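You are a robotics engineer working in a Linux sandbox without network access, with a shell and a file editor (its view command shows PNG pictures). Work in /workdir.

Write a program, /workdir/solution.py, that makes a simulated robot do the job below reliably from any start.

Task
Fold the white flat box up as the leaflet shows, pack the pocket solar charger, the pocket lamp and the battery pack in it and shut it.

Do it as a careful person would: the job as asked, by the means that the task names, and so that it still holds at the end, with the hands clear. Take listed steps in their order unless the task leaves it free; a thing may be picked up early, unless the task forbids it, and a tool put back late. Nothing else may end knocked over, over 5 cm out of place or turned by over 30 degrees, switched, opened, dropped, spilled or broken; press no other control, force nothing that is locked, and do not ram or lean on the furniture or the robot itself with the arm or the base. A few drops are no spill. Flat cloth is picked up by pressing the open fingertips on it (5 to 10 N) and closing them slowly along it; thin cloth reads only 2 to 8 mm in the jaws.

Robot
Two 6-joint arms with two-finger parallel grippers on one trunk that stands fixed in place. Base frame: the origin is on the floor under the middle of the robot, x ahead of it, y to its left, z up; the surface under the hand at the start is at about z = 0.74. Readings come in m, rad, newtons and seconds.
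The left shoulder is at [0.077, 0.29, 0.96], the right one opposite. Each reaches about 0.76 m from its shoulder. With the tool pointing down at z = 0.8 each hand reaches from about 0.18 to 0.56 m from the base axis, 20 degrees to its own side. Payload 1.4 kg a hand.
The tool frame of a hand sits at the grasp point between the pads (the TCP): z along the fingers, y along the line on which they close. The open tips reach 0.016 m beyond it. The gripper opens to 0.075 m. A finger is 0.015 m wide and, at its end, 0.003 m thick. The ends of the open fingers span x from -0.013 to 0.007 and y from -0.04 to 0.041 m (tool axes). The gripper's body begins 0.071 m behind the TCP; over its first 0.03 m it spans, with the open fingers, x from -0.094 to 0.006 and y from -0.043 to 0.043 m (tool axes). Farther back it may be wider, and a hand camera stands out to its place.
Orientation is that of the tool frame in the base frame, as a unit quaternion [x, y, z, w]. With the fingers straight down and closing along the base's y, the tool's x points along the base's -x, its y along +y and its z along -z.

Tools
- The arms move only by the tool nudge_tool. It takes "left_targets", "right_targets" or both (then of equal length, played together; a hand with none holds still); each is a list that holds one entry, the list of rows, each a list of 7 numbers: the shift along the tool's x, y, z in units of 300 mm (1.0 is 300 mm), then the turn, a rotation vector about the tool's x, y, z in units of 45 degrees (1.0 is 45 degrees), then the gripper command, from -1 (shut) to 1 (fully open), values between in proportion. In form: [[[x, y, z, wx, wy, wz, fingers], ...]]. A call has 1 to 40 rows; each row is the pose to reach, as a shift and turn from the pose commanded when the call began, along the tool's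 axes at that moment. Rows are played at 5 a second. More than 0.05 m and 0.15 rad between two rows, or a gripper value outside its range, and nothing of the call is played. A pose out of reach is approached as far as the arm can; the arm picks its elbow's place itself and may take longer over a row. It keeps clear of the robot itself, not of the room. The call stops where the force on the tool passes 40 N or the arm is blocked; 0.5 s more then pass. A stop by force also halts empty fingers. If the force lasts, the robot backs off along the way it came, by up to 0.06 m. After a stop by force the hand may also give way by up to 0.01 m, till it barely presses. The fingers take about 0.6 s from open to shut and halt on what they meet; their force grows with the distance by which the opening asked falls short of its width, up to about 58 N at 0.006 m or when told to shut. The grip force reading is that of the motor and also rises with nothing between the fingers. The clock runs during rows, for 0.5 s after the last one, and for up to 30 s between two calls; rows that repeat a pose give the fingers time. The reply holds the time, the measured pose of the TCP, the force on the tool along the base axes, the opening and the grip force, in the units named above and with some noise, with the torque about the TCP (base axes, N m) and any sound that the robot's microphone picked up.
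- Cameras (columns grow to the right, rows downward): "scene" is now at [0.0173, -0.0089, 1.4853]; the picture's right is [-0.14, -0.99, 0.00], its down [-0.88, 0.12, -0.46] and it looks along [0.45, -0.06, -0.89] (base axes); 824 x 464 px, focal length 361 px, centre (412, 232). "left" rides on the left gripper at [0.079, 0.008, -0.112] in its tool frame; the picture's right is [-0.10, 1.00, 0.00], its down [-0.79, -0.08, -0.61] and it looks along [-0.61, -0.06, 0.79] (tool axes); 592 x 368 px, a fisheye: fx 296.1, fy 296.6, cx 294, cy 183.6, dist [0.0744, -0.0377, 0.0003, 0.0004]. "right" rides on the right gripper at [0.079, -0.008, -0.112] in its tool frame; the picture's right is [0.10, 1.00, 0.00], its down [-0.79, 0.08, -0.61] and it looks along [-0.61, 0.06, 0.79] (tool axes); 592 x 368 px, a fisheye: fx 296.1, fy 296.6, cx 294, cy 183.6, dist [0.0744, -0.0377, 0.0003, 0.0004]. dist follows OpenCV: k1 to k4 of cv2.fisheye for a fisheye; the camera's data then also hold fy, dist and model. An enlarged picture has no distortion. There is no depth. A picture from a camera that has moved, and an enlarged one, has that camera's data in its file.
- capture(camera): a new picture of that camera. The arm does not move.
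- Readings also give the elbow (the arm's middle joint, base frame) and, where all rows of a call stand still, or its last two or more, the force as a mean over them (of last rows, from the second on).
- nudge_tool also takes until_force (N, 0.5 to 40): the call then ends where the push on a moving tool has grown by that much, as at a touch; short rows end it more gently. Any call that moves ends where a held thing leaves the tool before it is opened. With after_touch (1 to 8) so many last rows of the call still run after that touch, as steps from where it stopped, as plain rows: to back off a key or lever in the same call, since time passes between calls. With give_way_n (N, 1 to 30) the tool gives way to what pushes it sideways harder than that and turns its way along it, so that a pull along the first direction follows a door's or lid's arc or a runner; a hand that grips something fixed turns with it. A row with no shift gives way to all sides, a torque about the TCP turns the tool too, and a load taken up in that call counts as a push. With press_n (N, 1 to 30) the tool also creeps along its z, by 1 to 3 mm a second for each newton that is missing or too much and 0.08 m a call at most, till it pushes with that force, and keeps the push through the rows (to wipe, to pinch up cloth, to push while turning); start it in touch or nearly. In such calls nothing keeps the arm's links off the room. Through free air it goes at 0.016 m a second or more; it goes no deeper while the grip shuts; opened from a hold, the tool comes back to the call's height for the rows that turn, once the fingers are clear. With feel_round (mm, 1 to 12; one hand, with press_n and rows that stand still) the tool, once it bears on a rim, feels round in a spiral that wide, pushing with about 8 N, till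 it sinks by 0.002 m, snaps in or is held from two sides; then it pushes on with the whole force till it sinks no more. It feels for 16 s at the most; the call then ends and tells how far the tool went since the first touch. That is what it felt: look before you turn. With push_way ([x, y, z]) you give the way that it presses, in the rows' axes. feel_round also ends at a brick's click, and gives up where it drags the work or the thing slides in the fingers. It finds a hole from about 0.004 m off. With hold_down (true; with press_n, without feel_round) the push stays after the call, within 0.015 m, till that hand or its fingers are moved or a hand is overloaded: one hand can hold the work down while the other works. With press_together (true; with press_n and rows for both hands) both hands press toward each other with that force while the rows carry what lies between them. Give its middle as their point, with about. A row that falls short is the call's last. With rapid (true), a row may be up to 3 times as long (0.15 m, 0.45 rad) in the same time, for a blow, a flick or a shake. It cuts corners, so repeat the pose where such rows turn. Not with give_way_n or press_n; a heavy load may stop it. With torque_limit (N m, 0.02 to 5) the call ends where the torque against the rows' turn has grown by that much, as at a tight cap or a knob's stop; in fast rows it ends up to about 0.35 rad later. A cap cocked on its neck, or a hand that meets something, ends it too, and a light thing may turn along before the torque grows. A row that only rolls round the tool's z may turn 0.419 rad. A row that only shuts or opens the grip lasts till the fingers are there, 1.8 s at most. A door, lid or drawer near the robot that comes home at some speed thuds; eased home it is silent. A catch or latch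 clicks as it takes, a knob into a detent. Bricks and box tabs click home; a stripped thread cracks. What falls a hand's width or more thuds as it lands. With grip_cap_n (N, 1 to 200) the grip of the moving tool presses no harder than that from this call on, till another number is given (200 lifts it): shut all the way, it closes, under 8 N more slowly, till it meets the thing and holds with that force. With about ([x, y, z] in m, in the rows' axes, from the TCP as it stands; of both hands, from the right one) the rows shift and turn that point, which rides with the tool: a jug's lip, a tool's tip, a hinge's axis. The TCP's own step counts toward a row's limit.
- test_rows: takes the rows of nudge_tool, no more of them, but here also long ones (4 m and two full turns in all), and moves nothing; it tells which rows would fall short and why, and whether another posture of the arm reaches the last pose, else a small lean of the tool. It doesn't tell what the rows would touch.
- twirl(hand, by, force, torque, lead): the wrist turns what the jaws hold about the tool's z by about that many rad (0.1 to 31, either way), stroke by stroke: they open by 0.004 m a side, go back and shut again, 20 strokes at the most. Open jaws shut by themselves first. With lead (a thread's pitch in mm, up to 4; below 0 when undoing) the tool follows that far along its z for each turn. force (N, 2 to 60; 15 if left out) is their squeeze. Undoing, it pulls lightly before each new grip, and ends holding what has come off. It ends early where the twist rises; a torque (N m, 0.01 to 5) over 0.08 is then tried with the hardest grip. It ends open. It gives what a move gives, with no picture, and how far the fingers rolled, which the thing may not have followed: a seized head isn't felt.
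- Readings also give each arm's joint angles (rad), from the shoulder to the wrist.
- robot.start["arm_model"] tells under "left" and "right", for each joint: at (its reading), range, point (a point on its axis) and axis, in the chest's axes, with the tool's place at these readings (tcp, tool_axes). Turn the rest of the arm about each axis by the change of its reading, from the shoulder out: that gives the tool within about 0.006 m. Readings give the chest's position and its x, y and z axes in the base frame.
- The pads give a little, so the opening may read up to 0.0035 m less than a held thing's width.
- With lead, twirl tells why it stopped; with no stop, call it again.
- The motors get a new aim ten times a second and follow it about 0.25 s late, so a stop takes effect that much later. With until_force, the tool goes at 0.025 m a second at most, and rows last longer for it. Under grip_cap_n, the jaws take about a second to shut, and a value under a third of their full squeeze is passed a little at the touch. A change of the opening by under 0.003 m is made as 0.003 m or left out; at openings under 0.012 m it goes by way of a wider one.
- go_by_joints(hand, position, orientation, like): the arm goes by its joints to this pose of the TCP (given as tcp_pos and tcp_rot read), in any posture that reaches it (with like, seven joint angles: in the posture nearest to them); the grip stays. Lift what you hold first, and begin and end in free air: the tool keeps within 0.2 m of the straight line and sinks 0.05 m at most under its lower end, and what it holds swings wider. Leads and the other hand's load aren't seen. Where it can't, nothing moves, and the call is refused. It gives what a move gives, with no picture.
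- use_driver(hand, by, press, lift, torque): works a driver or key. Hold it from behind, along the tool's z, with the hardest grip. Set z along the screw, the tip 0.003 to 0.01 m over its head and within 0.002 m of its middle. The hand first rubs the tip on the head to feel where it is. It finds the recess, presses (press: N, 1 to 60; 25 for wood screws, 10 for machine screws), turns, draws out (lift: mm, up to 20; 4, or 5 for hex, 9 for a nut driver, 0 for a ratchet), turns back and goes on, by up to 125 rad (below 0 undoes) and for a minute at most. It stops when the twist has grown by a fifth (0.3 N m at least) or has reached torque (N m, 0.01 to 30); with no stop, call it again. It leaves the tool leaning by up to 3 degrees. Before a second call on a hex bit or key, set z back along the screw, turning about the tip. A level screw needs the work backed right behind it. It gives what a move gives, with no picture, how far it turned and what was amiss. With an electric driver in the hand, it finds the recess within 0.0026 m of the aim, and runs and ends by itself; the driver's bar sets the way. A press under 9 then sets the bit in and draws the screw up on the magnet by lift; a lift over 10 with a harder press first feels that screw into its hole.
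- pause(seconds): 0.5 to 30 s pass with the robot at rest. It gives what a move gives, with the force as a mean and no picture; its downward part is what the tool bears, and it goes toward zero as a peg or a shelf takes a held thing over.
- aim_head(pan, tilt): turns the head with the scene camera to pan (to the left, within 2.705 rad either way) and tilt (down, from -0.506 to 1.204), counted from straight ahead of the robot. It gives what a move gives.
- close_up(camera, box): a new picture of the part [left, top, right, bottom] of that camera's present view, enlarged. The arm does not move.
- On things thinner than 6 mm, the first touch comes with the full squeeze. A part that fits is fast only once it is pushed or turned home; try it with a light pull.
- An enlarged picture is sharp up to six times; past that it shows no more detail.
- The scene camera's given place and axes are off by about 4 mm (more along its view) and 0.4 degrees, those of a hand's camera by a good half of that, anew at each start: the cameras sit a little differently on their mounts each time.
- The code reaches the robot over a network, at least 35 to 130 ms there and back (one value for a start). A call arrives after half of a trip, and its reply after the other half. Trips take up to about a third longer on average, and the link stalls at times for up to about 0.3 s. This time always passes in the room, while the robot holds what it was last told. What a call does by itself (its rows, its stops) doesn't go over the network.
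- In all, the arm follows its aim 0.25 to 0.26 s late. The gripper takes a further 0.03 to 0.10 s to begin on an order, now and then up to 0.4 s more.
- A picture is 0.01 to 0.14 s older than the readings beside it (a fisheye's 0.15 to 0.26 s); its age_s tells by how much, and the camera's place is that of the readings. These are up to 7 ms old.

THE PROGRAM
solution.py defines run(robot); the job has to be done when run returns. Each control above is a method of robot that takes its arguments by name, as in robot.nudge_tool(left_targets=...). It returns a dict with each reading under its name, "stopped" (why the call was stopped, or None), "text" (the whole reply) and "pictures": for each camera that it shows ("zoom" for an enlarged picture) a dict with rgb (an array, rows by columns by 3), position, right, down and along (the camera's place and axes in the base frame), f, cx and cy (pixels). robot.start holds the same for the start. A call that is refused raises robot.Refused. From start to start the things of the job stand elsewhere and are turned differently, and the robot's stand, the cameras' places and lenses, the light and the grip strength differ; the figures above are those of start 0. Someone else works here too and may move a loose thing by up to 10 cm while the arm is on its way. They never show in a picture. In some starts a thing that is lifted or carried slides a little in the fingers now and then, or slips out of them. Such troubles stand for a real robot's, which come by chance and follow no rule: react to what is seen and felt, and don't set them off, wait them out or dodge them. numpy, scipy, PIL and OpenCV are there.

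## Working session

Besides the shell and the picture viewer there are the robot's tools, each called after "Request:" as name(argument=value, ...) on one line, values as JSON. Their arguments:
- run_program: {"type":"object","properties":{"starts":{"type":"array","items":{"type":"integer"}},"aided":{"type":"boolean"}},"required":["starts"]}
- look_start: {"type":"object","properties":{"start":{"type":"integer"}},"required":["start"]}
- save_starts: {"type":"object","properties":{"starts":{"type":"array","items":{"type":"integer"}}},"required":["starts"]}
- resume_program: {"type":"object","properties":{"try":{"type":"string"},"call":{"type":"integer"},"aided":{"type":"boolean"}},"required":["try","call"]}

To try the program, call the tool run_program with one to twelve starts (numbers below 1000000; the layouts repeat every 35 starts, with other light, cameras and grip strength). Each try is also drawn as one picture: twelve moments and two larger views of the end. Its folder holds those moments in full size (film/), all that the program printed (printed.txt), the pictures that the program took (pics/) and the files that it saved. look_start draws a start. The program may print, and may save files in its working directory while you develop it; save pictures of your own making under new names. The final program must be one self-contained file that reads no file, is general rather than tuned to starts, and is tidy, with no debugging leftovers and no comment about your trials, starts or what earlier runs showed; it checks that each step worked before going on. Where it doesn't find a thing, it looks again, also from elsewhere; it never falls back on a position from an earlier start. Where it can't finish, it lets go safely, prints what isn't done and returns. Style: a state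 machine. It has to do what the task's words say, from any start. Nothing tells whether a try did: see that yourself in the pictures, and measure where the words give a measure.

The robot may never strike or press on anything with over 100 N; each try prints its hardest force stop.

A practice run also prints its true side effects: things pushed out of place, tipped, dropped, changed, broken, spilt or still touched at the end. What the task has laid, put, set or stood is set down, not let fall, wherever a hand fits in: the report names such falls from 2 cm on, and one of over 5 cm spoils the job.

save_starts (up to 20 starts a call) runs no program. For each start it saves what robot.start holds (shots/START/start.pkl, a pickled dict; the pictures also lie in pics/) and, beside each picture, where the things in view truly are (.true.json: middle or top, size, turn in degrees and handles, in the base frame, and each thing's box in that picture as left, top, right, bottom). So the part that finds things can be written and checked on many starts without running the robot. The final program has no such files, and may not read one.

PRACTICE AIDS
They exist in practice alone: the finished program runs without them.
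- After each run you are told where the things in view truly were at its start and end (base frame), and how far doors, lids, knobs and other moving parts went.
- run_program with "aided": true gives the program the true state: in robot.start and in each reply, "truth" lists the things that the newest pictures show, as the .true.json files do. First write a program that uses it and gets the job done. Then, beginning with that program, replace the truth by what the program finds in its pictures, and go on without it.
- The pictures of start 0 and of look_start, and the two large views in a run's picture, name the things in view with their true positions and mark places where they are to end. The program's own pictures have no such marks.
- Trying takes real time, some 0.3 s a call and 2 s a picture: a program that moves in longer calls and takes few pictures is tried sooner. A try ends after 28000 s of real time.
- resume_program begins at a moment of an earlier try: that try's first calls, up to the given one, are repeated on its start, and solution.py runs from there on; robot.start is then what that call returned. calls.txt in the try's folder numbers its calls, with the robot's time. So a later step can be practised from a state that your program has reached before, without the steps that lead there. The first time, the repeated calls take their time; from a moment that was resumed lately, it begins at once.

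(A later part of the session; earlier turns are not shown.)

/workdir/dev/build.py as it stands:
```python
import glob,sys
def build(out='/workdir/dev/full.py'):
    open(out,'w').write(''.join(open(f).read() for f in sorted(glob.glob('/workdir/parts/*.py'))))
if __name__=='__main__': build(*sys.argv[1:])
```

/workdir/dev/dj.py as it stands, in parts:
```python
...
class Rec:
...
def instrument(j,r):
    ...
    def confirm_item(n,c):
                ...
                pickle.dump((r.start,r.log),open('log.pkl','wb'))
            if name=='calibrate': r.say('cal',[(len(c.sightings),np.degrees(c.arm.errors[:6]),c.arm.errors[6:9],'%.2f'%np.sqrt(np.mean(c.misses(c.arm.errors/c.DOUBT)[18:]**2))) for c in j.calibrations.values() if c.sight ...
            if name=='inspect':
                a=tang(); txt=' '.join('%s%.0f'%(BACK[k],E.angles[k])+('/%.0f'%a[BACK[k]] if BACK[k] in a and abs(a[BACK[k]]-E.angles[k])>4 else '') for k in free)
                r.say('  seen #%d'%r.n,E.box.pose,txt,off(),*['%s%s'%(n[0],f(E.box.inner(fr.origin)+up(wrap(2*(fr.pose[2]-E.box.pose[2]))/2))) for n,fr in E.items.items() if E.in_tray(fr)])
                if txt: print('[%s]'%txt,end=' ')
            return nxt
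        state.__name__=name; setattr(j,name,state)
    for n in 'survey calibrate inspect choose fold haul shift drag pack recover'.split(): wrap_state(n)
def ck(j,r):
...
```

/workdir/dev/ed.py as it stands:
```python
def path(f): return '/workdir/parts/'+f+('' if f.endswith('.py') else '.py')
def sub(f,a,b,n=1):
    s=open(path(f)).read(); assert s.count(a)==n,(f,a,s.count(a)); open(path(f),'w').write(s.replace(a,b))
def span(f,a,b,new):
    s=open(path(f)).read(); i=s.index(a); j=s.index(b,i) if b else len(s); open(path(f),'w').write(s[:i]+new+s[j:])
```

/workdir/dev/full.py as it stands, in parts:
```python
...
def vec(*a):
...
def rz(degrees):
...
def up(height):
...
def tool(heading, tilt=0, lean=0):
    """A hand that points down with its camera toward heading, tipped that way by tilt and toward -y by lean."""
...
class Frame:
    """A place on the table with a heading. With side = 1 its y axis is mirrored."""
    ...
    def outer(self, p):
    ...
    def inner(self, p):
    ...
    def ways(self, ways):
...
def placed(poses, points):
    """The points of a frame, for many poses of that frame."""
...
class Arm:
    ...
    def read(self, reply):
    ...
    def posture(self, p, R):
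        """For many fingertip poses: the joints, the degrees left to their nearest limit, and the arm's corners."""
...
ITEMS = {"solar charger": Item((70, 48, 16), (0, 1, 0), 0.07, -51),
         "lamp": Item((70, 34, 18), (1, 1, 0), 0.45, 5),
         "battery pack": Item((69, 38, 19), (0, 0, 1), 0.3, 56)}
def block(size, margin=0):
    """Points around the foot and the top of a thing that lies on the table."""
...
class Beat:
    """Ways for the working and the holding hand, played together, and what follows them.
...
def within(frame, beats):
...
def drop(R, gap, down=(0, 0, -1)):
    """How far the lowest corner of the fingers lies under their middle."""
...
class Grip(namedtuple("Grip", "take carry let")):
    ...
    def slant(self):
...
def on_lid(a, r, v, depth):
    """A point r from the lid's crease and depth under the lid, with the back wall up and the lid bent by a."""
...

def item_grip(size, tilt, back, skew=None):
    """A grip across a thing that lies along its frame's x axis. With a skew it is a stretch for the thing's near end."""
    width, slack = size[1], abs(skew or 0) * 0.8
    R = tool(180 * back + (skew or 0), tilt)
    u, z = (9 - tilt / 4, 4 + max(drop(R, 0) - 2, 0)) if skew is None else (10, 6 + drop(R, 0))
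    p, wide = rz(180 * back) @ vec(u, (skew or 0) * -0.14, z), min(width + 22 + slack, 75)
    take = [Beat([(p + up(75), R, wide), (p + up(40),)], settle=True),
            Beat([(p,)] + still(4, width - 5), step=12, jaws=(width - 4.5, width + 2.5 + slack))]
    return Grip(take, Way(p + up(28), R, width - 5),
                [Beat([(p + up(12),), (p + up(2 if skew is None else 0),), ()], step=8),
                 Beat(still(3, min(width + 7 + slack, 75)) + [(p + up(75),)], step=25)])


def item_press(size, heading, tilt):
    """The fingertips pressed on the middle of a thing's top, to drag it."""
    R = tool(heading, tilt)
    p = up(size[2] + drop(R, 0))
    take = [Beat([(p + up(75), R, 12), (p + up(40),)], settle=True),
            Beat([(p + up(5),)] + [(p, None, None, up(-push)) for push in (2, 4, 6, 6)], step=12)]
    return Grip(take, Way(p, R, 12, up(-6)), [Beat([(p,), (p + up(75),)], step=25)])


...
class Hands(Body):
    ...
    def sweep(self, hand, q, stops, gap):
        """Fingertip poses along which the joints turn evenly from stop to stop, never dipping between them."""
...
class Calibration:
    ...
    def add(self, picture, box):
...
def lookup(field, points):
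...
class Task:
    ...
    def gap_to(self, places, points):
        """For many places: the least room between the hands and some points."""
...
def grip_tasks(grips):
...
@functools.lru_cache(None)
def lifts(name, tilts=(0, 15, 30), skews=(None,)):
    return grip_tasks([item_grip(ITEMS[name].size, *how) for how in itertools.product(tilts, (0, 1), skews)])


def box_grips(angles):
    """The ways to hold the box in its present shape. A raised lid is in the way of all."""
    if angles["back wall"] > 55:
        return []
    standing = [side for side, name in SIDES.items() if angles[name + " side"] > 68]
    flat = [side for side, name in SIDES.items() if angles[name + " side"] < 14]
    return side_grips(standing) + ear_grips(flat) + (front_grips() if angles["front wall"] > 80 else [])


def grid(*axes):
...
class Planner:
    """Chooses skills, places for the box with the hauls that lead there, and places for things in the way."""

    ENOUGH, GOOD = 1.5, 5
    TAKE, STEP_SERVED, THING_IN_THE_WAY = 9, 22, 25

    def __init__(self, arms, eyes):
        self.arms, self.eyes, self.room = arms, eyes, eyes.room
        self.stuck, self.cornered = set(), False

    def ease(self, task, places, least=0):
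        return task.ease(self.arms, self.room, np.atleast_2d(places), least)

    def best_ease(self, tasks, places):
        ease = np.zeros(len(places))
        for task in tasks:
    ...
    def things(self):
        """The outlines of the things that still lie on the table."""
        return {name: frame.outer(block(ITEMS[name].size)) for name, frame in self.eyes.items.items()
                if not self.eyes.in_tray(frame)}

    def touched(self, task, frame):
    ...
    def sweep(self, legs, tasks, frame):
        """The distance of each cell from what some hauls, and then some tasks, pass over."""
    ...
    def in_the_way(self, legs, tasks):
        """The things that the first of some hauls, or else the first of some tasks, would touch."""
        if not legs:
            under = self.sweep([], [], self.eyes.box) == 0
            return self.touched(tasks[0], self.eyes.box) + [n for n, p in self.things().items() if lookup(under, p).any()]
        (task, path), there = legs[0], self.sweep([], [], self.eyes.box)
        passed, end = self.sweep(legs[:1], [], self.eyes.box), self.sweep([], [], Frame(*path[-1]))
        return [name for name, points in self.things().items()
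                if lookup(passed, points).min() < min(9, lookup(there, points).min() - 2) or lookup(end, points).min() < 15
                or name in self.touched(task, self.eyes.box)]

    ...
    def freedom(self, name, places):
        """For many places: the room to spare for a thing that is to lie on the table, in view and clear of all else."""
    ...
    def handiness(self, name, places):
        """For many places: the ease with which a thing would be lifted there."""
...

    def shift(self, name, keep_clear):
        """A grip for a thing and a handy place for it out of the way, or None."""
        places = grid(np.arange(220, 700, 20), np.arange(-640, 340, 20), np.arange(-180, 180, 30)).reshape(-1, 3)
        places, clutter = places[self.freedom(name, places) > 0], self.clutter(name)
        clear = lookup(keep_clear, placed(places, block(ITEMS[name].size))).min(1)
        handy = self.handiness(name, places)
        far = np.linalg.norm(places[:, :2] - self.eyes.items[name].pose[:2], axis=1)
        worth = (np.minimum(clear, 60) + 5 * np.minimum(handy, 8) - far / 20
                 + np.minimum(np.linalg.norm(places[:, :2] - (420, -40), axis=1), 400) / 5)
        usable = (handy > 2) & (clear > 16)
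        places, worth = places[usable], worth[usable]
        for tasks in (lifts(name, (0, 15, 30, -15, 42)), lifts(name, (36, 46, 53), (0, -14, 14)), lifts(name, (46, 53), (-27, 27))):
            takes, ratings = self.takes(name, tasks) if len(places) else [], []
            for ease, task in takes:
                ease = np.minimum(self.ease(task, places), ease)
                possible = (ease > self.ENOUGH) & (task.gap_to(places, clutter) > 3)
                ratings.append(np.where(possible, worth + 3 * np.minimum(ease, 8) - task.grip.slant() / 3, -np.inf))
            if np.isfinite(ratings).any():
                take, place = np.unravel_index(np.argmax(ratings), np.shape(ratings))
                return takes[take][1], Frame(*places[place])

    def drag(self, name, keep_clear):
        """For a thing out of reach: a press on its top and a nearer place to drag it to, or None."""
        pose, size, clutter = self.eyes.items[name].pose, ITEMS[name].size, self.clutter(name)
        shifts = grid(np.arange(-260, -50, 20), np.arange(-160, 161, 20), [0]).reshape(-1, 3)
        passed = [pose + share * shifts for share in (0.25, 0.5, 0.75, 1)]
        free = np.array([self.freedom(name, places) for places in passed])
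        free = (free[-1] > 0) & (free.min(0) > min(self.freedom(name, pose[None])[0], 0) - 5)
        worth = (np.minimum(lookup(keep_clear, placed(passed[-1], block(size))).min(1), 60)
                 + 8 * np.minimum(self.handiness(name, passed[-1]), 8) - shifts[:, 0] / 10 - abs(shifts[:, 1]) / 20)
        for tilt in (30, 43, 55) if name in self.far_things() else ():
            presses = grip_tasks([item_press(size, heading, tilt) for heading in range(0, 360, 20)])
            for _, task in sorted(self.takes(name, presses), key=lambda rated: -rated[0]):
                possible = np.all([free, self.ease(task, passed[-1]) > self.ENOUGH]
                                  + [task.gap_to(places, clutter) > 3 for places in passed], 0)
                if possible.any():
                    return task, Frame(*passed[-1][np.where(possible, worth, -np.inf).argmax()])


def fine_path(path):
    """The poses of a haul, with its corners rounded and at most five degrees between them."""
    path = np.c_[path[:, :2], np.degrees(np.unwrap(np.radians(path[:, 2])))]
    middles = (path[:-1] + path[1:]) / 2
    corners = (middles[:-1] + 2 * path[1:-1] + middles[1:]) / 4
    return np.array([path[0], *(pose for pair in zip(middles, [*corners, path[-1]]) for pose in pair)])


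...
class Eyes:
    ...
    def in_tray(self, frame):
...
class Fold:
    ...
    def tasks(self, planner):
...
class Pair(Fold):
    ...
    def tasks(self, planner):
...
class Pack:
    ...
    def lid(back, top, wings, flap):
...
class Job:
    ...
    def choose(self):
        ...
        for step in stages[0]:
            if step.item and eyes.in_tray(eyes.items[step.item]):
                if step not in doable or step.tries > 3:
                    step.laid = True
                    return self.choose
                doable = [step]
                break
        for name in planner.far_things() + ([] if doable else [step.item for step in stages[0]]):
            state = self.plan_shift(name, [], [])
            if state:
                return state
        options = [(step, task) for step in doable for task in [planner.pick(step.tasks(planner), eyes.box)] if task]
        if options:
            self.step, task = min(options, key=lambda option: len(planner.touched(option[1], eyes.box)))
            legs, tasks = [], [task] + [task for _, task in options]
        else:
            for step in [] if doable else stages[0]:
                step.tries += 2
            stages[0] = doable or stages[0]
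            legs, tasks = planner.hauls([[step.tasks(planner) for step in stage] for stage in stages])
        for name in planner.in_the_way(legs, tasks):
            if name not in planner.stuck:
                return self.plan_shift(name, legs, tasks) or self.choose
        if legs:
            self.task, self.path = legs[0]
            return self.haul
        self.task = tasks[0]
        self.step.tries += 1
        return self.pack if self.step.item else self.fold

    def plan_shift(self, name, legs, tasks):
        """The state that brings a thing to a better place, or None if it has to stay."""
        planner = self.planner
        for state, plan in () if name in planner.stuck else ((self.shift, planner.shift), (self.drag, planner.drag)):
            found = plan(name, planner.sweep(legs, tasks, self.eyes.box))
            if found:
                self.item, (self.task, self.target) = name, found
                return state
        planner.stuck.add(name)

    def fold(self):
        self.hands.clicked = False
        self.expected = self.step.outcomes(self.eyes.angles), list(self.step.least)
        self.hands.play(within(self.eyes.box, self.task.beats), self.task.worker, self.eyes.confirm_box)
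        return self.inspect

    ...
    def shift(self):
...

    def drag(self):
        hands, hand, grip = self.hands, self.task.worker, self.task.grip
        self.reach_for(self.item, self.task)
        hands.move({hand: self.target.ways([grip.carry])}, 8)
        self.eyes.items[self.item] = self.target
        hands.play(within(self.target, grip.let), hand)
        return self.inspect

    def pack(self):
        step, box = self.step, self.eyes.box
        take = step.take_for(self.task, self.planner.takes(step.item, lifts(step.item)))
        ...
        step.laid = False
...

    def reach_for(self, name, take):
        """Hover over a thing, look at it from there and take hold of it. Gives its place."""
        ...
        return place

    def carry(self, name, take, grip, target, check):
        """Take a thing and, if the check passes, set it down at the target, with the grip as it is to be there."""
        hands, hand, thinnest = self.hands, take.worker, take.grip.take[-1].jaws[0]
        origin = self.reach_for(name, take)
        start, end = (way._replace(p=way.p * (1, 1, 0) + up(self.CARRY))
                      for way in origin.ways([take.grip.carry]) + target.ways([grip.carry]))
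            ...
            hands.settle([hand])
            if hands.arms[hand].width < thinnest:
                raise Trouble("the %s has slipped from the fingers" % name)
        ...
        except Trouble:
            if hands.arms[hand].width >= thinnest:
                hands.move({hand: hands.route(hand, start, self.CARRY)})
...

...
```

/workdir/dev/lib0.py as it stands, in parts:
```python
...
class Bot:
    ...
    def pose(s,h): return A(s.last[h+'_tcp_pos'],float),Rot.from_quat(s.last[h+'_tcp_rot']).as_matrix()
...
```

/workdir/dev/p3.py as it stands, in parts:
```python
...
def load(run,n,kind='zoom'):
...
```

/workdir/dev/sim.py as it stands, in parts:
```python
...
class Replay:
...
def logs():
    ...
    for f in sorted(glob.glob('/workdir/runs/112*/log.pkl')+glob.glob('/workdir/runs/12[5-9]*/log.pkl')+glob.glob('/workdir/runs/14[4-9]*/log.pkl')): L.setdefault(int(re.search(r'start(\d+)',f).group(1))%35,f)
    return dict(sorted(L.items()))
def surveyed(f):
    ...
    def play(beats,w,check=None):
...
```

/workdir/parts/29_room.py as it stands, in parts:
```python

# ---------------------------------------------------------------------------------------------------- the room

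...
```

```bash
cd /workdir; python3 -c "
from solution import *
a=pickle.load(open('runs/169_start173/ck/88.pkl','rb'))[0]['left']
it=Frame(722.5,90.5,97)
for u in (8,11,14):
 for sk in (0,-3,-6):
  print(u,sk,[(t,round(float(a.posture(it.outer((0,u,6+drop(tool(0,t),0))),tool(187+sk,t))[1]),1)) for t in (46,50,53,56,58)])
print('hook')
for t in (40,45,50,55,60): print(t,[(r,round(float(a.posture(vec(752,85,9),rz(163)@ry(t)@tool(r))[1]),1)) for r in (0,30,60,90,110,-110)])
print('end hook')
for t in (40,45,50,55,60): print(t,[(r,round(float(a.posture(vec(735,120,9),rz(165)@ry(t)@tool(r))[1]),1)) for r in (0,30,60,90,110,-110)])
"; grep -n "def item_candidates" -A48 parts/40_see.py
```

```text
8 0 [(46, -10.0), (50, 0.5), (53, 5.1), (56, 8.4), (58, 10.2)]
8 -3 [(46, -10.0), (50, 2.4), (53, 6.6), (56, 9.7), (58, 11.4)]
8 -6 [(46, -5.6), (50, 3.9), (53, 7.7), (56, 10.7), (58, 12.4)]
11 0 [(46, -10.0), (50, 2.0), (53, 6.2), (56, 9.3), (58, 11.0)]
11 -3 [(46, -5.8), (50, 3.7), (53, 7.5), (56, 10.5), (58, 12.2)]
11 -6 [(46, -2.7), (50, 5.0), (53, 8.7), (56, 11.5), (58, 13.1)]
14 0 [(46, -6.7), (50, 3.3), (53, 7.2), (56, 10.1), (58, 11.8)]
14 -3 [(46, -2.8), (50, 4.9), (53, 8.5), (56, 11.3), (58, 12.9)]
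14 -6 [(46, -0.7), (50, 6.1), (53, 9.5), (56, 12.3), (58, 13.8)]
hook
40 [(0, -10.0), (30, -10.0), (60, -10.0), (90, -10.0), (110, -10.0), (-110, -10.0)]
45 [(0, -10.0), (30, -10.0), (60, -10.0), (90, -10.0), (110, -0.6), (-110, -0.3)]
50 [(0, -10.0), (30, -10.0), (60, -10.0), (90, 1.6), (110, 5.7), (-110, 5.9)]
55 [(0, -4.5), (30, -2.1), (60, 2.4), (90, 6.8), (110, 7.6), (-110, 9.5)]
60 [(0, 4.5), (30, 5.3), (60, 7.4), (90, 10.0), (110, 7.3), (-110, 11.8)]
end hook
40 [(0, -10.0), (30, -10.0), (60, -10.0), (90, -1.1), (110, 5.0), (-110, 5.5)]
45 [(0, -10.0), (30, -10.0), (60, -0.1), (90, 6.8), (110, 8.6), (-110, 10.7)]
50 [(0, 2.4), (30, 3.8), (60, 7.4), (90, 11.4), (110, 8.3), (-110, 13.3)]
55 [(0, 9.0), (30, 9.7), (60, 11.9), (90, 14.7), (110, 8.0), (-110, 13.1)]
60 [(0, 13.3), (30, 13.7), (60, 15.1), (90, 17.0), (110, 7.6), (-110, 12.9)]
71:def item_candidates(view, table, hidden, name, near=None):
72-    """The places where something of a thing's colour and shape lies in full view, and how well each fits."""
73-    item, found = ITEMS[name], []
74-    own, corners = np.array(item.colour, bool), block(item.size, -1)
75-    balanced = view.rgb * np.exp(vec(1, 0, -1) * (table[1] - 0.1) / 2 - table[0])
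76-    vivid = balanced[..., own].min(-1) - balanced[..., ~own].max(-1) > item.strength
77-    mask = cv2.morphologyEx(np.uint8(vivid & (hidden == 0)), cv2.MORPH_CLOSE, np.ones((5, 5)))
78-    for outline in cv2.findContours(mask, cv2.RETR_EXTERNAL, cv2.CHAIN_APPROX_SIMPLE)[0]:
79-        hull = np.float32(cv2.convexHull(outline)[:, 0])
80-        middle, sides, yaw = cv2.minAreaRect(np.float32(view.ground(hull, item.size[2] / 2)[:, :2]))
81-        size = sides[0] * sides[1] / (item.size[0] * item.size[1])
82-        if size < 0.3 or (size > 2.2 and not near) or not view.shows(hull, 1).all():
83-            continue
84-
85-        def overlap(pose):
86-            model = cv2.convexHull(np.float32(view.pixels(Frame(*pose).outer(corners))))
87-            shared = cv2.intersectConvexConvex(model, hull)[0]
88-            return shared / (cv2.contourArea(model) + cv2.contourArea(hull) - shared)
89-
90-        starts = [near.pose] if near else [(*middle, yaw), (*middle, yaw + 90)]
91-        pose, fit = max((climb(overlap, start, (4, 4, 8), 5) for start in starts), key=lambda f: f[1])
92-        found.append((Frame(*pose), fit))
93-    return found
94-
95-
96-class Sight:
97-    """A picture of the head camera, read for where it shows card and where bare table."""
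98-
99-    def __init__(self, view, table, white, arms, room):
100-        self.view, self.table, self.white = view, table, white
101-        self.hidden = np.zeros(view.rgb.shape[:2], np.uint8)
102-        for balls in arms:
103-            sizes = (Arm.RADII + 14) * view.focal[0] / np.maximum((balls - view.place) @ view.axes[:, 2], 50)
104-            for pixel, size in zip(np.clip(view.pixels(balls), -9999, 9999), sizes):
105-                cv2.circle(self.hidden, tuple(map(int, pixel)), int(size), 1, -1)
106-        paint_hull(self.hidden, view.pixels(np.maximum(PLATFORM, (60, -np.inf, 0))), 1)
107-        clear = self.hidden == 0
108-        if room:
109-            ground = view.ground(np.stack(np.meshgrid(*map(np.arange, view.size)), -1))
110-            clear &= lookup((room.inside > 5) & (distance_from(room.taken) > 5), ground)
111-        light, blue = np.moveaxis((tones(view.rgb) - table) / (white - table), -1, 0)
112-        self.card = np.float32(np.clip(4 * np.maximum(light, 0.85 * blue) - 2.1, -1, 1) * clear)
113-        brown = white[1] - tones(view.rgb, 1.3)[..., 1]
114-        self.brown = np.float32(np.clip(brown / 0.25, 0, 1) * (brown < 0.8) * (self.hidden == 0))
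115-
116-    def ignore(self, items):
117-        for name, frame in items.items():
118-            for image in (self.card, self.brown):
119-                paint_hull(image, self.view.pixels(frame.outer(block(ITEMS[name].size, 4))), 0)
```

```bash
cd /workdir/dev; cat > t0.py <<'E'
from ed import *
span('25_play','def item_press(','# ------------','')
span('25_play','def item_grip(','    take = [Beat([(p + up(75), R, wide)','''def item_grip(size, tilt, heading, skew=None):
    """A grip on a thing that lies along its frame's x axis. With a skew it is a stretch for the thing's near end."""
    width, slack = size[0 if heading % 180 else 1], abs(skew or 0) * 0.8
    R = tool(heading + (skew or 0), tilt)
    u, z = (9 - tilt / 4, 4 + max(drop(R, 0) - 2, 0)) if skew is None else (10, 6 + drop(R, 0))
    p, wide = rz(heading) @ vec(u, (skew or 0) * -0.14, z), min(width + 22 + slack, 75)
''')
span('30_plan','def lifts(','def box_grips','''def lifts(name, tilts=(0, 15, 30), headings=(0, 180), skews=(None,)):
    return grip_tasks([item_grip(ITEMS[name].size, *how) for how in itertools.product(tilts, headings, skews)])


''')
span('30_plan','\n    def drag(self','\n\ndef fine_path','        self.stuck.add(name)\n')
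sub('30_plan','''        for tasks in (lifts(name, (0, 15, 30, -15, 42)), lifts(name, (36, 46, 53), (0, -14, 14)), lifts(name, (46, 53), (-27, 27))):
            takes, ratings = self.takes(name, tasks) if len(places) else [], []
''','''        for grips in self.SHIFT_GRIPS if len(places) else ():
            takes, ratings = self.takes(name, lifts(name, *grips)), []
''')
sub('30_plan','''    TAKE, STEP_SERVED, THING_IN_THE_WAY = 9, 22, 25
''','''    TAKE, STEP_SERVED, THING_IN_THE_WAY = 9, 22, 25
    SHIFT_GRIPS = (((0, 15, 30, -15, 42), (0, 180)), ((36, 46, 53), (0, 180), (0, -14, 14)),
                   ((46, 53), (0, 180), (-27, 27)), ((36, 44, 50, 52, 54), (90, 270), (0, -2, 2)))
''')
span('50_job','    def plan_shift(','    def fold(','''    def plan_shift(self, name, legs, tasks):
        planner = self.planner
        found = name not in planner.stuck and planner.shift(name, planner.sweep(legs, tasks, self.eyes.box))
        if found:
            self.item, (self.task, self.target) = name, found
        return found

''')
span('50_job','    def drag(self):','    def pack(','')
sub('50_job','''            state = self.plan_shift(name, [], [])
            if state:
                return state
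''','''            if self.plan_shift(name, [], []):
                return self.shift
''')
sub('50_job','return self.plan_shift(name, legs, tasks) or self.choose','return self.shift if self.plan_shift(name, legs, tasks) else self.choose')
span('50_job','    def reach_for(','    def carry(','')
sub('50_job','''        hands, hand, thinnest = self.hands, take.worker, take.grip.take[-1].jaws[0]
        origin = self.reach_for(name, take)
''','''        hands, hand, (hover, seize) = self.hands, take.worker, take.grip.take
        hands.play(within(self.eyes.items[name], [hover]), hand)
        origin = self.eyes.confirm_item(name, self.calibrations[hand])
        hands.play(within(origin, [Beat(hover.ways[0][-1:]), seize]), hand)
''')
sub('50_job','< thinnest','< seize.jaws[0]'); sub('50_job','>= thinnest','>= seize.jaws[0]')
s=open('dj.py').read().replace('shift drag pack','shift pack'); open('dj.py','w').write(s)
s=open('sim.py').read().replace("    return dict(sorted(L.items()))","    for f in glob.glob('/workdir/runs/169*/log.pkl'): L[int(re.search(r'start(\\d+)',f).group(1))]=f\n    return dict(sorted(L.items()))"); open('sim.py','w').write(s)
E
python3 t0.py; cd ..; python3 dev/build.py; cd dev; python3 -c "import dj"; (N=1 timeout 250 python3 sim.py 173 162); cat ../parts/29_room.py
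```

```text
173 ok 843s cpu33 Sl46:l(600,100) Sl54:b(400,80) ls4 Hr(471,-196,152) rs11 Hr(405,-172,-57) re9 Sr46:s(580,-480) Hr(404,-152,33) le12 Sr15:b(400,-440) Hr(423,-153,63) li8 lw16 f20 Hl(419,-97,3) rw10 sc20 l12 bp20 Hl(464,-80,64) l5 l6
162 ok 901s cpu30 Hr(346,-229,4) Sr0:l(280,-480) Sr30:b(360,-520) rs3 Hr(444,-264,115) Hr(442,-222,176) ls7 Hr(421,-142,-144) re12 cornered Hr(400,-183,-44) Sr0:s(340,-420) Hr(359,-199,37) le12 Hr(350,-184,107) le3 Hr(362,-186,77) li8 f12 Hr(321,-97,-34) rw12 lw8 sc16 l20 bp20 Hr(341,-152,46) l6 l6


# ---------------------------------------------------------------------------------------------------- the room

CELL, CORNER = 5, vec(-100, -1000)
PLAN = np.stack(np.meshgrid(np.arange(-100, 1000, CELL), np.arange(-1000, 600, CELL), 0.0, indexing="ij"), -1)[:, :, 0]
PLATFORM = vec((170, -410, 125), (170, 410, 125), (-200, 410, 125), (-200, -410, 125))


def cells(points):
    """Places as pixels of a picture of the table from above."""
    return (points[..., 1::-1] - CORNER[::-1]) / CELL


def lookup(field, points):
    i = np.clip(np.int32((points[..., :2] - CORNER) / CELL + 0.5), 0, np.array(field.shape[:2]) - 1)
    return field[i[..., 0], i[..., 1]]


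def empty_plan():
    return np.zeros(PLAN.shape[:2], np.uint8)


def distance_from(mask):
    return cv2.distanceTransform(np.uint8(mask == 0), cv2.DIST_L2, 5) * CELL


def tones(rgb, blur=0.8):
    """The logarithm of the brightness, and how much bluer than red each pixel is."""
    r, g, b = np.moveaxis(np.log(cv2.GaussianBlur(np.float32(rgb), (0, 0), blur) + 8), -1, 0)
    return np.stack([(r + g + b) / 3, b - r], -1)


class Room:
    """The table top, and the things on and behind it that must not be touched."""

    LAYER, TALLEST = 20, 280

    def __init__(self, sights, loose):
        bare = np.any([sight.bare_table() for sight in sights], 0)
        eye, movable = sights[0].view, empty_plan()
        self.in_view = distance_from(~sights[0].in_view())
        for shape in loose:
            paint_hull(movable, cells(eye.shade(shape)), 1)
        movable = distance_from(movable) < 13
        covered = paint_hull(empty_plan(), cells(eye.shade(PLATFORM)), 1) > 0
        solid = ndimage.binary_opening(bare, np.ones((4, 4)))
        labels, _ = ndimage.label(solid | movable)
        hull = cv2.convexHull(np.float32(PLAN[solid & np.isin(labels, labels[movable])][:, :2]))[:, 0]
        top = paint(empty_plan(), cells(hull), 1)
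        self.inside = distance_from(1 - top) - distance_from(top)
        behind = np.zeros_like(bare)
        for a, b in zip(hull, np.roll(hull, -1, 0)):
            outward = unit(b - a)[::-1] * (1, -1)
            if outward @ unit(a + b) > 0.75 and np.linalg.norm(b - a) > 60:
                behind |= (PLAN[..., :2] - a) @ outward > 0
        bare = ndimage.binary_dilation(bare) | movable | covered
        self.taken = column = ~bare & ((self.inside > 12) | behind)
        layers = []
        for z in range(0, 2 * self.TALLEST, self.LAYER):
            layers.append(column & (z <= self.TALLEST))
            column = column & ~lookup(bare, eye.shade(PLAN + up(z + self.LAYER / 2)))
        self.space = ndimage.distance_transform_edt(~np.stack(layers, -1), (CELL, CELL, self.LAYER)).astype(np.float32)

    def distance(self, points):
        i = np.clip(np.int32((points - (*CORNER, 0)) / (CELL, CELL, self.LAYER) + 0.5), 0, np.array(self.space.shape) - 1)
        return self.space[i[..., 0], i[..., 1], i[..., 2]]

    def clearance(self, balls, push=0):
        """The room that an arm has to the things, the robot's platform and the table."""
        balls, radii = balls[..., :Arm.BELOW_ELBOW, :], Arm.RADII[:Arm.BELOW_ELBOW]
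        platform = np.linalg.norm(np.maximum(balls[..., ::2] - PLATFORM[0, ::2], 0), axis=-1) - 2 * push
        room = (np.minimum(platform, self.distance(balls)) - radii).min(-1)
        return np.minimum(room, 2 * ((balls[..., 2] - radii)[..., Arm.FINGERS:Arm.HAND].min(-1) - 3))
```

View /workdir/pics/plan162.png

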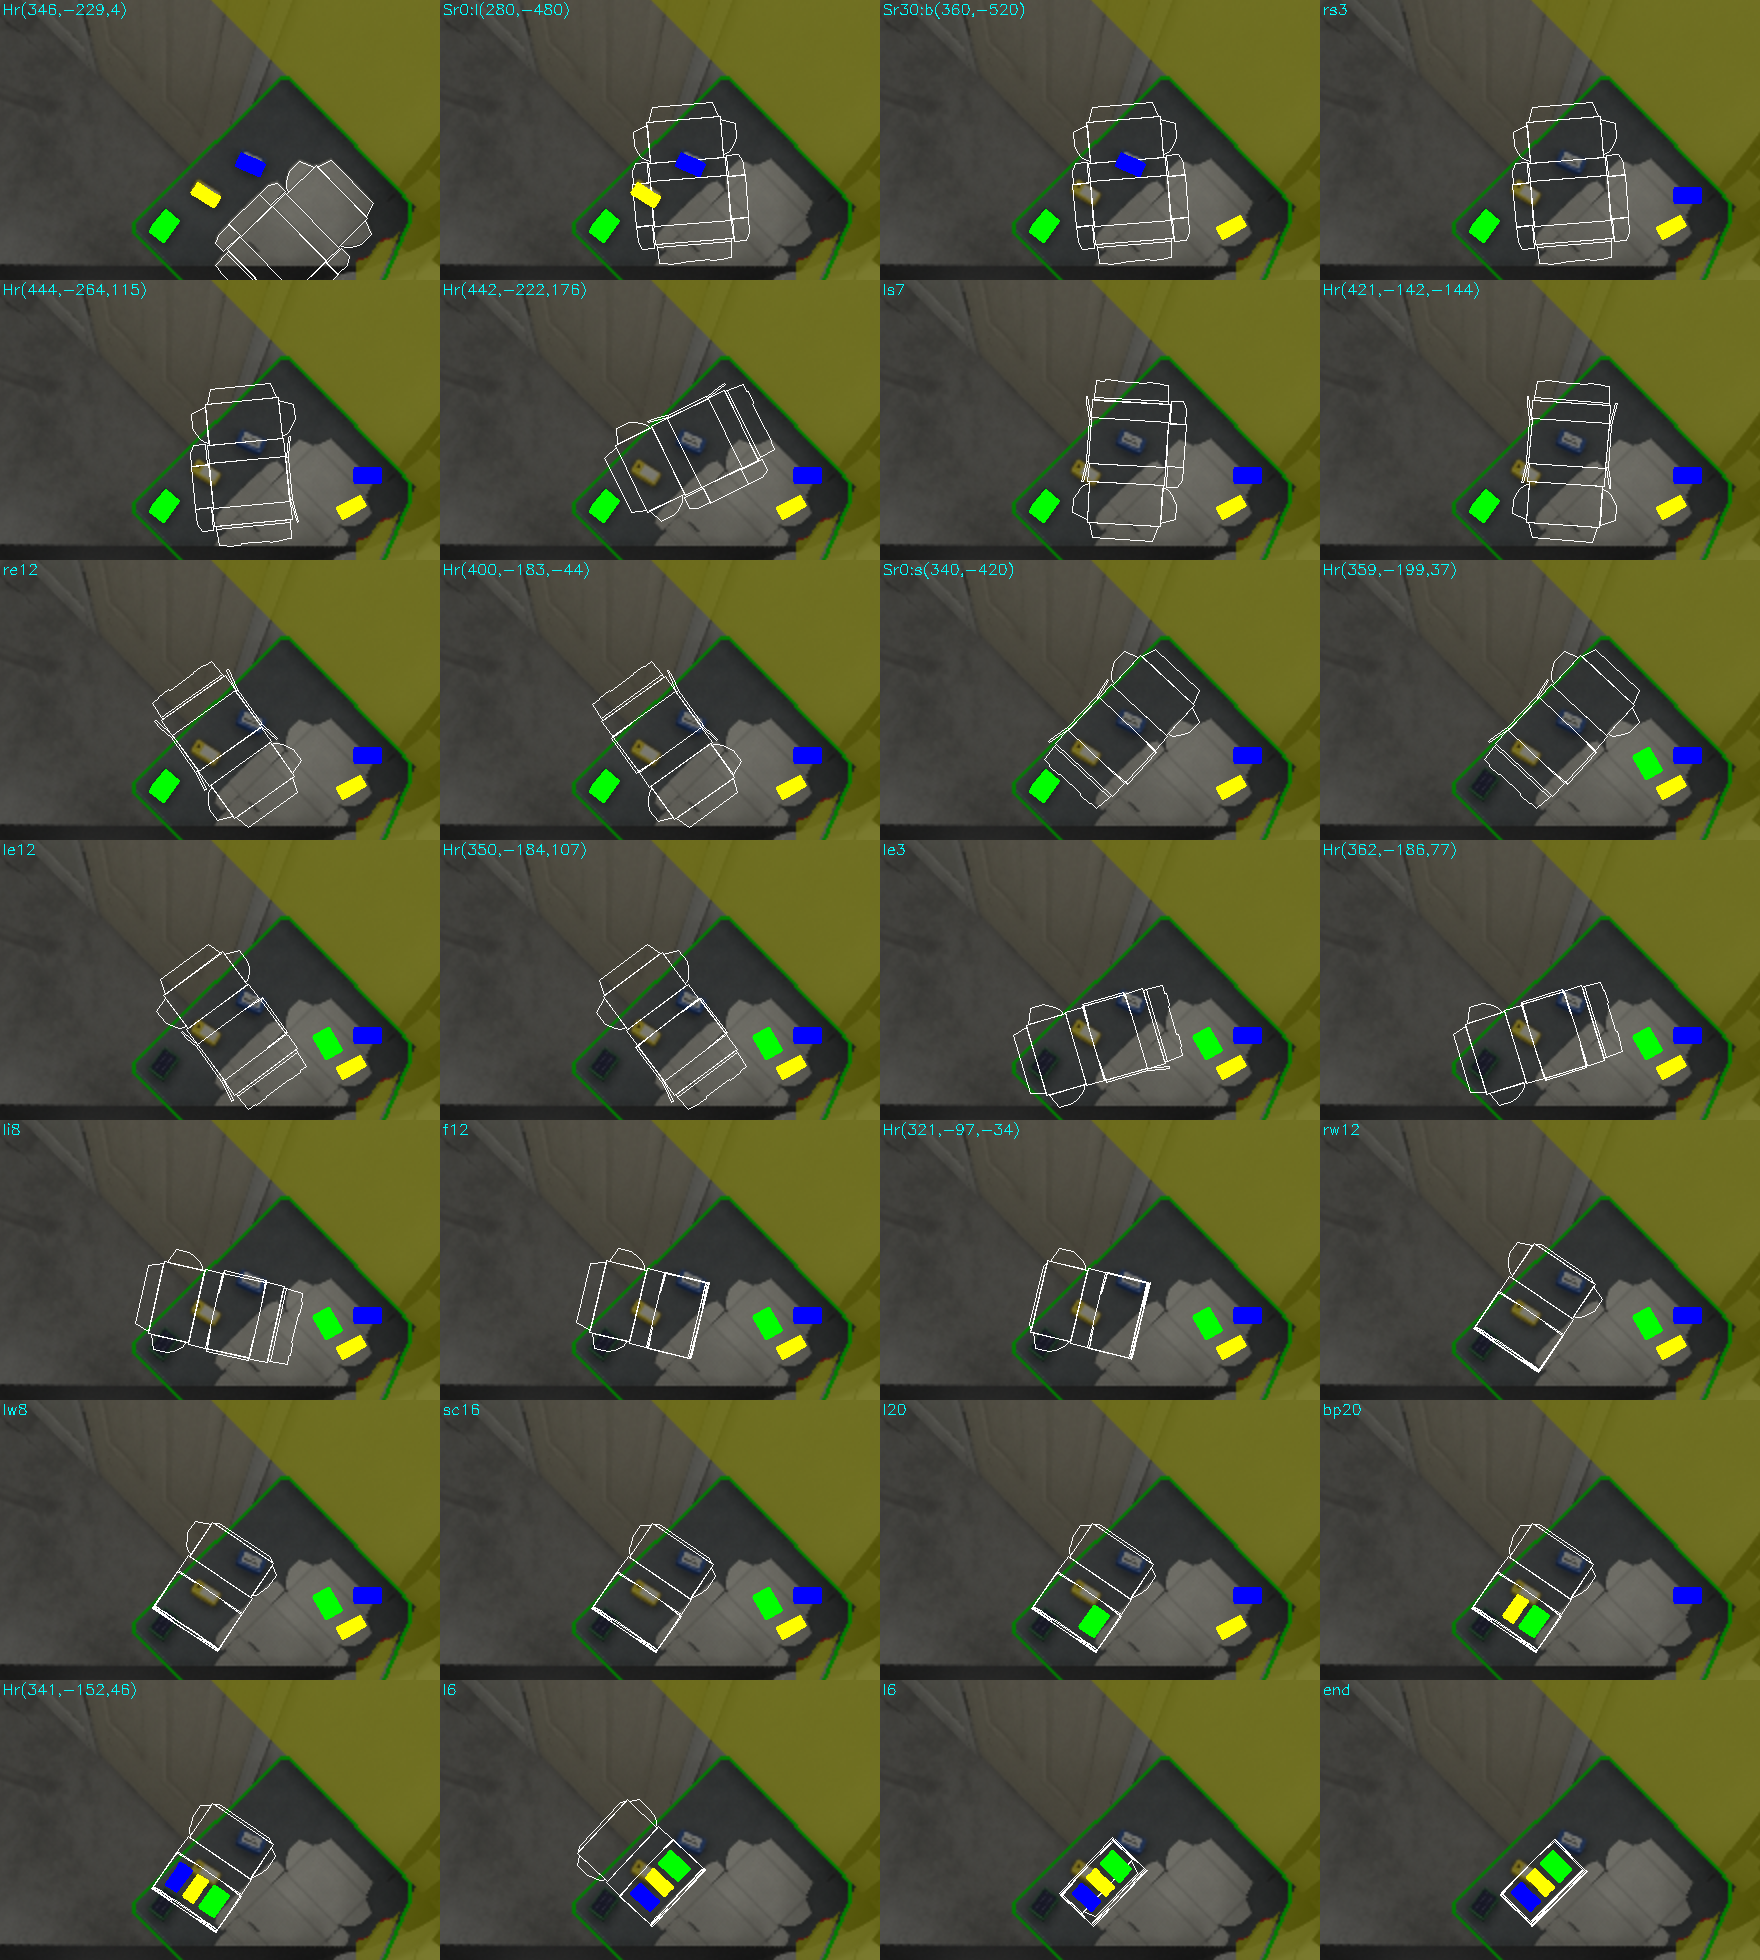

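```bash
cd /workdir; sed -n 120,235p parts/40_see.py
```

```text
        return self

    def in_view(self):
        pixels = self.view.pixels(PLAN)
        return self.view.shows(pixels) & (sample(self.hidden, pixels) == 0)

    def bare_table(self):
        """The cells of the plan that have the table's colour."""
        light, blue = np.moveaxis(sample(tones(self.view.rgb, 1.2), self.view.pixels(PLAN)) - self.table, -1, 0)
        contrast = self.table[1] - self.white[1]
        return self.in_view() & (-0.7 < light) & (light < 0.36) & (-0.42 * contrast < blue) & (blue < 0.16)

    def silhouette(self, frame, moves):
        mask = np.zeros(self.card.shape, np.uint8)
        for name, face in FACES.items():
            paint_hull(mask, self.view.pixels(frame.outer(face @ moves[name][0].T + moves[name][1])), 1)
        return mask

    def score(self, pose, moves):
        """Square millimetres of card under the model, less those of table, plus its cut edges that are seen."""
        frame, view = Frame(*pose), self.view
        mask = self.silhouette(frame, moves)
        area = cv2.mean(self.card, mask)[0] * cv2.countNonZero(mask) * ((frame.origin - view.place) @ view.axes[:, 2] / view.focal[0]) ** 2
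        points = frame.outer(np.concatenate([p @ moves[name][0].T + moves[name][1] for name, (p, _) in CUT_EDGES.items()]))
        normals = np.concatenate([n @ moves[name][0].T for name, (_, n) in CUT_EDGES.items()]) @ frame.axes.T
        facing = np.clip(2 * normals @ unit(view.place - frame.origin), 0, 1)
        return area + 24 * facing @ sample(self.brown, view.pixels(points))

    def agreement(self, pose, angles):
        """The share of the band along the model's outline that looks as it should."""
        mask = self.silhouette(Frame(*pose), hinges(angles))
        band = (cv2.dilate(mask, np.ones((13, 13))) > cv2.erode(mask, np.ones((13, 13)))) & (self.card != 0)
        return np.mean((self.card[band] > 0) == (mask[band] > 0)) if band.sum() > 600 else np.nan

    def place_box(self, pose, angles, coarse=8):
        moves = hinges(angles)
        return climb(lambda x: self.score(x, moves), pose, (coarse, coarse, coarse / 3), int(np.log2(coarse)) + 2)

    def fit_box(self, pose, guesses, free):
        """The pose and the free angles that fit best, starting from the best of some guesses at the angles."""
        (pose, _), angles = max(((self.place_box(pose, angles), angles) for angles in guesses), key=lambda fit: fit[0][1])
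        for name in free:
            trials = ({**angles, name: angle} for angle in (angles[name], *range(-30 * ("ear" in name), 130, 3)))
            angles = max(trials, key=lambda trial: self.score(pose, hinges(trial)) - 0.5 * abs(trial[name] - angles[name]))
        x, _ = climb(lambda x: self.score(x[:3], hinges({**angles, **dict(zip(free, x[3:]))})),
                     (*pose, *(angles[name] for name in free)), (2, 2, 0.7, *[4] * len(free)), 3)
        return x[:3], {**angles, **dict(zip(free, x[3:]))}


class Eyes:
    """The head camera, and what it has last seen of the box and the three things."""

    GAZES = ((-0.3, 1.1), (0.25, 1.1), (-0.85, 1.1), (-0.3, 0.85))

    def __init__(self, hands):
        self.hands, self.correction, self.gaze = hands, np.zeros((2, 3)), None
        self.wide = self.colours = self.room = self.box = None
        self.angles, self.items, self.doubted = dict(FLAT), {}, {}

    def view(self, picture):
        view = View(picture)
        return view.moved((self.correction @ view.axes.T).ravel())

    def sight(self, picture, arms=None):
        return Sight(self.view(picture), *self.colours, arms or self.hands.figures(), self.room)

    def capture(self, gaze):
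        if gaze != self.gaze:
            self.hands.call("aim_head", pan=gaze[0], tilt=gaze[1])
        self.gaze, self.wide = gaze, self.hands.call("capture", camera="scene")["pictures"]["scene"]
        return self.wide

    def close_up(self, points, margin):
        wide = self.view(self.wide)
        pixels = wide.pixels(np.concatenate([points + (x, y, 0) for x in (-margin, margin) for y in (-margin, margin)]))
        half = wide.size * np.clip((np.ptp(pixels, axis=0) / wide.size).max(), 0.2, 1) / 2
        middle = np.clip((pixels.min(0) + pixels.max(0)) / 2, half, wide.size - half)
        box = [int(edge) for edge in (*(middle - half), *(middle + half))]
        return self.sight(self.hands.call("close_up", camera="scene", box=box)["pictures"]["zoom"])

    def find_blank(self):
        """Find the flat blank anew. Its known shape also tells how the camera sits on its mount."""
        for gaze in self.GAZES:
            wide, fits = self.view(self.capture(gaze)), []
            for pose in box_candidates(wide, FLAT):
                self.colours = colours(wide, Frame(*pose))
                sight = self.sight(self.wide)
                pose = sight.place_box(pose, FLAT)[0]
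                fits.append((sight.agreement(pose, FLAT), *pose))
            for _, *pose in sorted(np.nan_to_num(fits).tolist(), reverse=True):
                self.box = Frame(*pose)
                self.colours = colours(wide, self.box)
                sight = self.close_up(self.box.outer(RIM), 25)
                self.box = Frame(*sight.place_box(pose, FLAT, 4)[0])
                by, _, share = align(sight.view, self.box, sight.hidden, (6, 0.01), (12, 8, 4, 2.5, 2))
                if share > 0.7:
                    self.correction = self.correction + by.reshape(2, 3) @ sight.view.axes
                    return
        raise Trouble("the flat box is not to be seen")

    def loose(self):
        """The outlines of what may be moved."""
        return ([self.box.outer(outline) for outline in outlines(self.angles).values()]
                + [frame.outer(block(ITEMS[name].size)) for name, frame in self.items.items()])

    def in_tray(self, frame):
        return (abs(self.box.inner(frame.outer(block((60, 25, 0))))[:, :2]) < (54, 97)).all()

    def box_lies_at(self, box):
        """What is in the tray goes along with it."""
        for name, frame in self.items.items():
            if self.in_tray(frame):
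                place = box.outer(self.box.inner(frame.origin))
                self.items[name] = Frame(*place[:2], frame.pose[2] + box.pose[2] - self.box.pose[2])
        self.box = box
```

```bash
cd /workdir/dev; cat > t0.py <<'E'
from ed import *
sub('40_see','''    def box_lies_at(self, box):
        """What is in the tray goes along with it."""
        for name, frame in self.items.items():
            if self.in_tray(frame):
''','''    def on_lid(self, frame):
        return (abs(self.box.inner(frame.origin)[:2] - (120, 0)) < (55, 88)).all()

    def box_lies_at(self, box):
        """What lies in the tray or on the open lid goes along with the box."""
        for name, frame in self.items.items():
            if self.in_tray(frame) or self.on_lid(frame):
''')
sub('30_plan','''                if not self.eyes.in_tray(frame)}''','''                if not self.eyes.in_tray(frame) and not self.eyes.on_lid(frame)}''')
sub('30_plan','''            under = self.sweep([], [], self.eyes.box) == 0
            return self.touched(tasks[0], self.eyes.box) + [n for n, p in self.things().items() if lookup(under, p).any()]
        (task, path), there = legs[0], self.sweep([], [], self.eyes.box)
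''','''            return (self.touched(tasks[0], self.eyes.box)
                    + [name for name, points in self.things().items() if lookup(there, points).min() == 0]
                    + [name for name, frame in self.eyes.items.items() if self.eyes.on_lid(frame)])
        task, path = legs[0]
''')
sub('30_plan','''would touch."""
        if not legs:
''','''would touch."""
        there = self.sweep([], [], self.eyes.box)
        if not legs:
''')
span('30_plan','    def shift(self, name','\n\ndef fine_path','''    def places_aside(self, name, keep_clear):
        """Handy places on the table where a thing would be out of the way, and what each is worth."""
        places = grid(np.arange(220, 700, 20), np.arange(-640, 340, 20), np.arange(-180, 180, 30)).reshape(-1, 3)
        places = places[self.freedom(name, places) > 0]
        clear = lookup(keep_clear, placed(places, block(ITEMS[name].size))).min(1)
        handy = self.handiness(name, places)
        far = np.linalg.norm(places[:, :2] - self.eyes.items[name].pose[:2], axis=1)
        worth = (np.minimum(clear, 60) + 5 * np.minimum(handy, 8) - far / 20
                 + np.minimum(np.linalg.norm(places[:, :2] - (420, -40), axis=1), 400) / 5)
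        usable = (handy > 2) & (clear > 16)
        return places[usable], worth[usable]

    def shift(self, name, legs, tasks):
        """A grip and a better place for a thing, or None. Where the table has no room it rides on the hauled lid."""
        box, clutter = self.eyes.box, self.clutter(name)
        choices = [self.places_aside(name, self.sweep(legs, tasks, box))]
        if legs and name in self.things():
            seat = box.outer((115, 1.25 * ITEMS[name].slot, 0))
            choices.append((seat + vec(up(0), up(180)) + up(box.pose[2]), 0))
        for (places, worth), grips in itertools.product(choices, self.SHIFT_GRIPS):
            takes, ratings = self.takes(name, lifts(name, *grips)) if len(places) else [], []
            for ease, task in takes:
                ease = np.minimum(self.ease(task, places), ease)
                possible = (ease > self.ENOUGH) & (task.gap_to(places, clutter) > 3)
                ratings.append(np.where(possible, worth + 3 * np.minimum(ease, 8) - task.grip.slant() / 3, -np.inf))
            if np.isfinite(ratings).any():
                take, place = np.unravel_index(np.argmax(ratings), np.shape(ratings))
                return takes[take][1], Frame(*places[place])
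        self.stuck.add(name)
''')
sub('50_job','''        planner = self.planner
        found = name not in planner.stuck and planner.shift(name, planner.sweep(legs, tasks, self.eyes.box))
''','''        found = name not in self.planner.stuck and self.planner.shift(name, legs, tasks)
''')
E
python3 t0.py; cd ..; python3 dev/build.py; cd dev; python3 -c "import dj"; (N=1 timeout 250 python3 sim.py 22 162)
```

```text
22 ok 1022s cpu35 Sr0:l(322,-387) Sr0:b(367,-343) Hr(357,-250,-36) Hr(398,-247,-5) Sr0:l(280,-480) Sr30:b(360,-520) rs11 Sl0:s(280,-20) Hr(453,-263,116) Hr(473,-242,166) ls5 Hr(433,-123,-135) re14 cornered Sl30:s(305,-160) Hr(410,-220,137) Sr0:s(240,-380) le4 Sr30:s(420,-460) Hr(380,-185,47) le11 Hr(373,-186,77) li8 f12 Hr(311,-138,16) rw12 lw16 sc2 l19 Hr(351,-153,45) bp15 l6 l6
162 ok 998s cpu30 Sr0:l(312,-387) Sr0:b(357,-342) Hr(346,-249,-36) Hr(388,-227,-5) Sr0:l(280,-460) Sr30:b(360,-520) rs10 Sl0:s(280,-20) Hr(442,-262,116) Hr(463,-242,167) ls4 Hr(422,-142,-144) re12 cornered Sl30:s(289,-157) Hr(359,-179,107) Sr0:s(400,-420) le6 Hr(350,-164,47) le12 Hr(362,-186,77) li8 f12 Hr(321,-97,-34) rw12 lw8 sc16 l20 bp20 Hr(341,-152,46) l6 l6
```

```bash
cd /workdir; printf "import sys; sys.path.insert(0,'/workdir/dev')\nfrom dj import *\n" > solution.py; python3 -c "import solution"
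```

```text
(no output)
```

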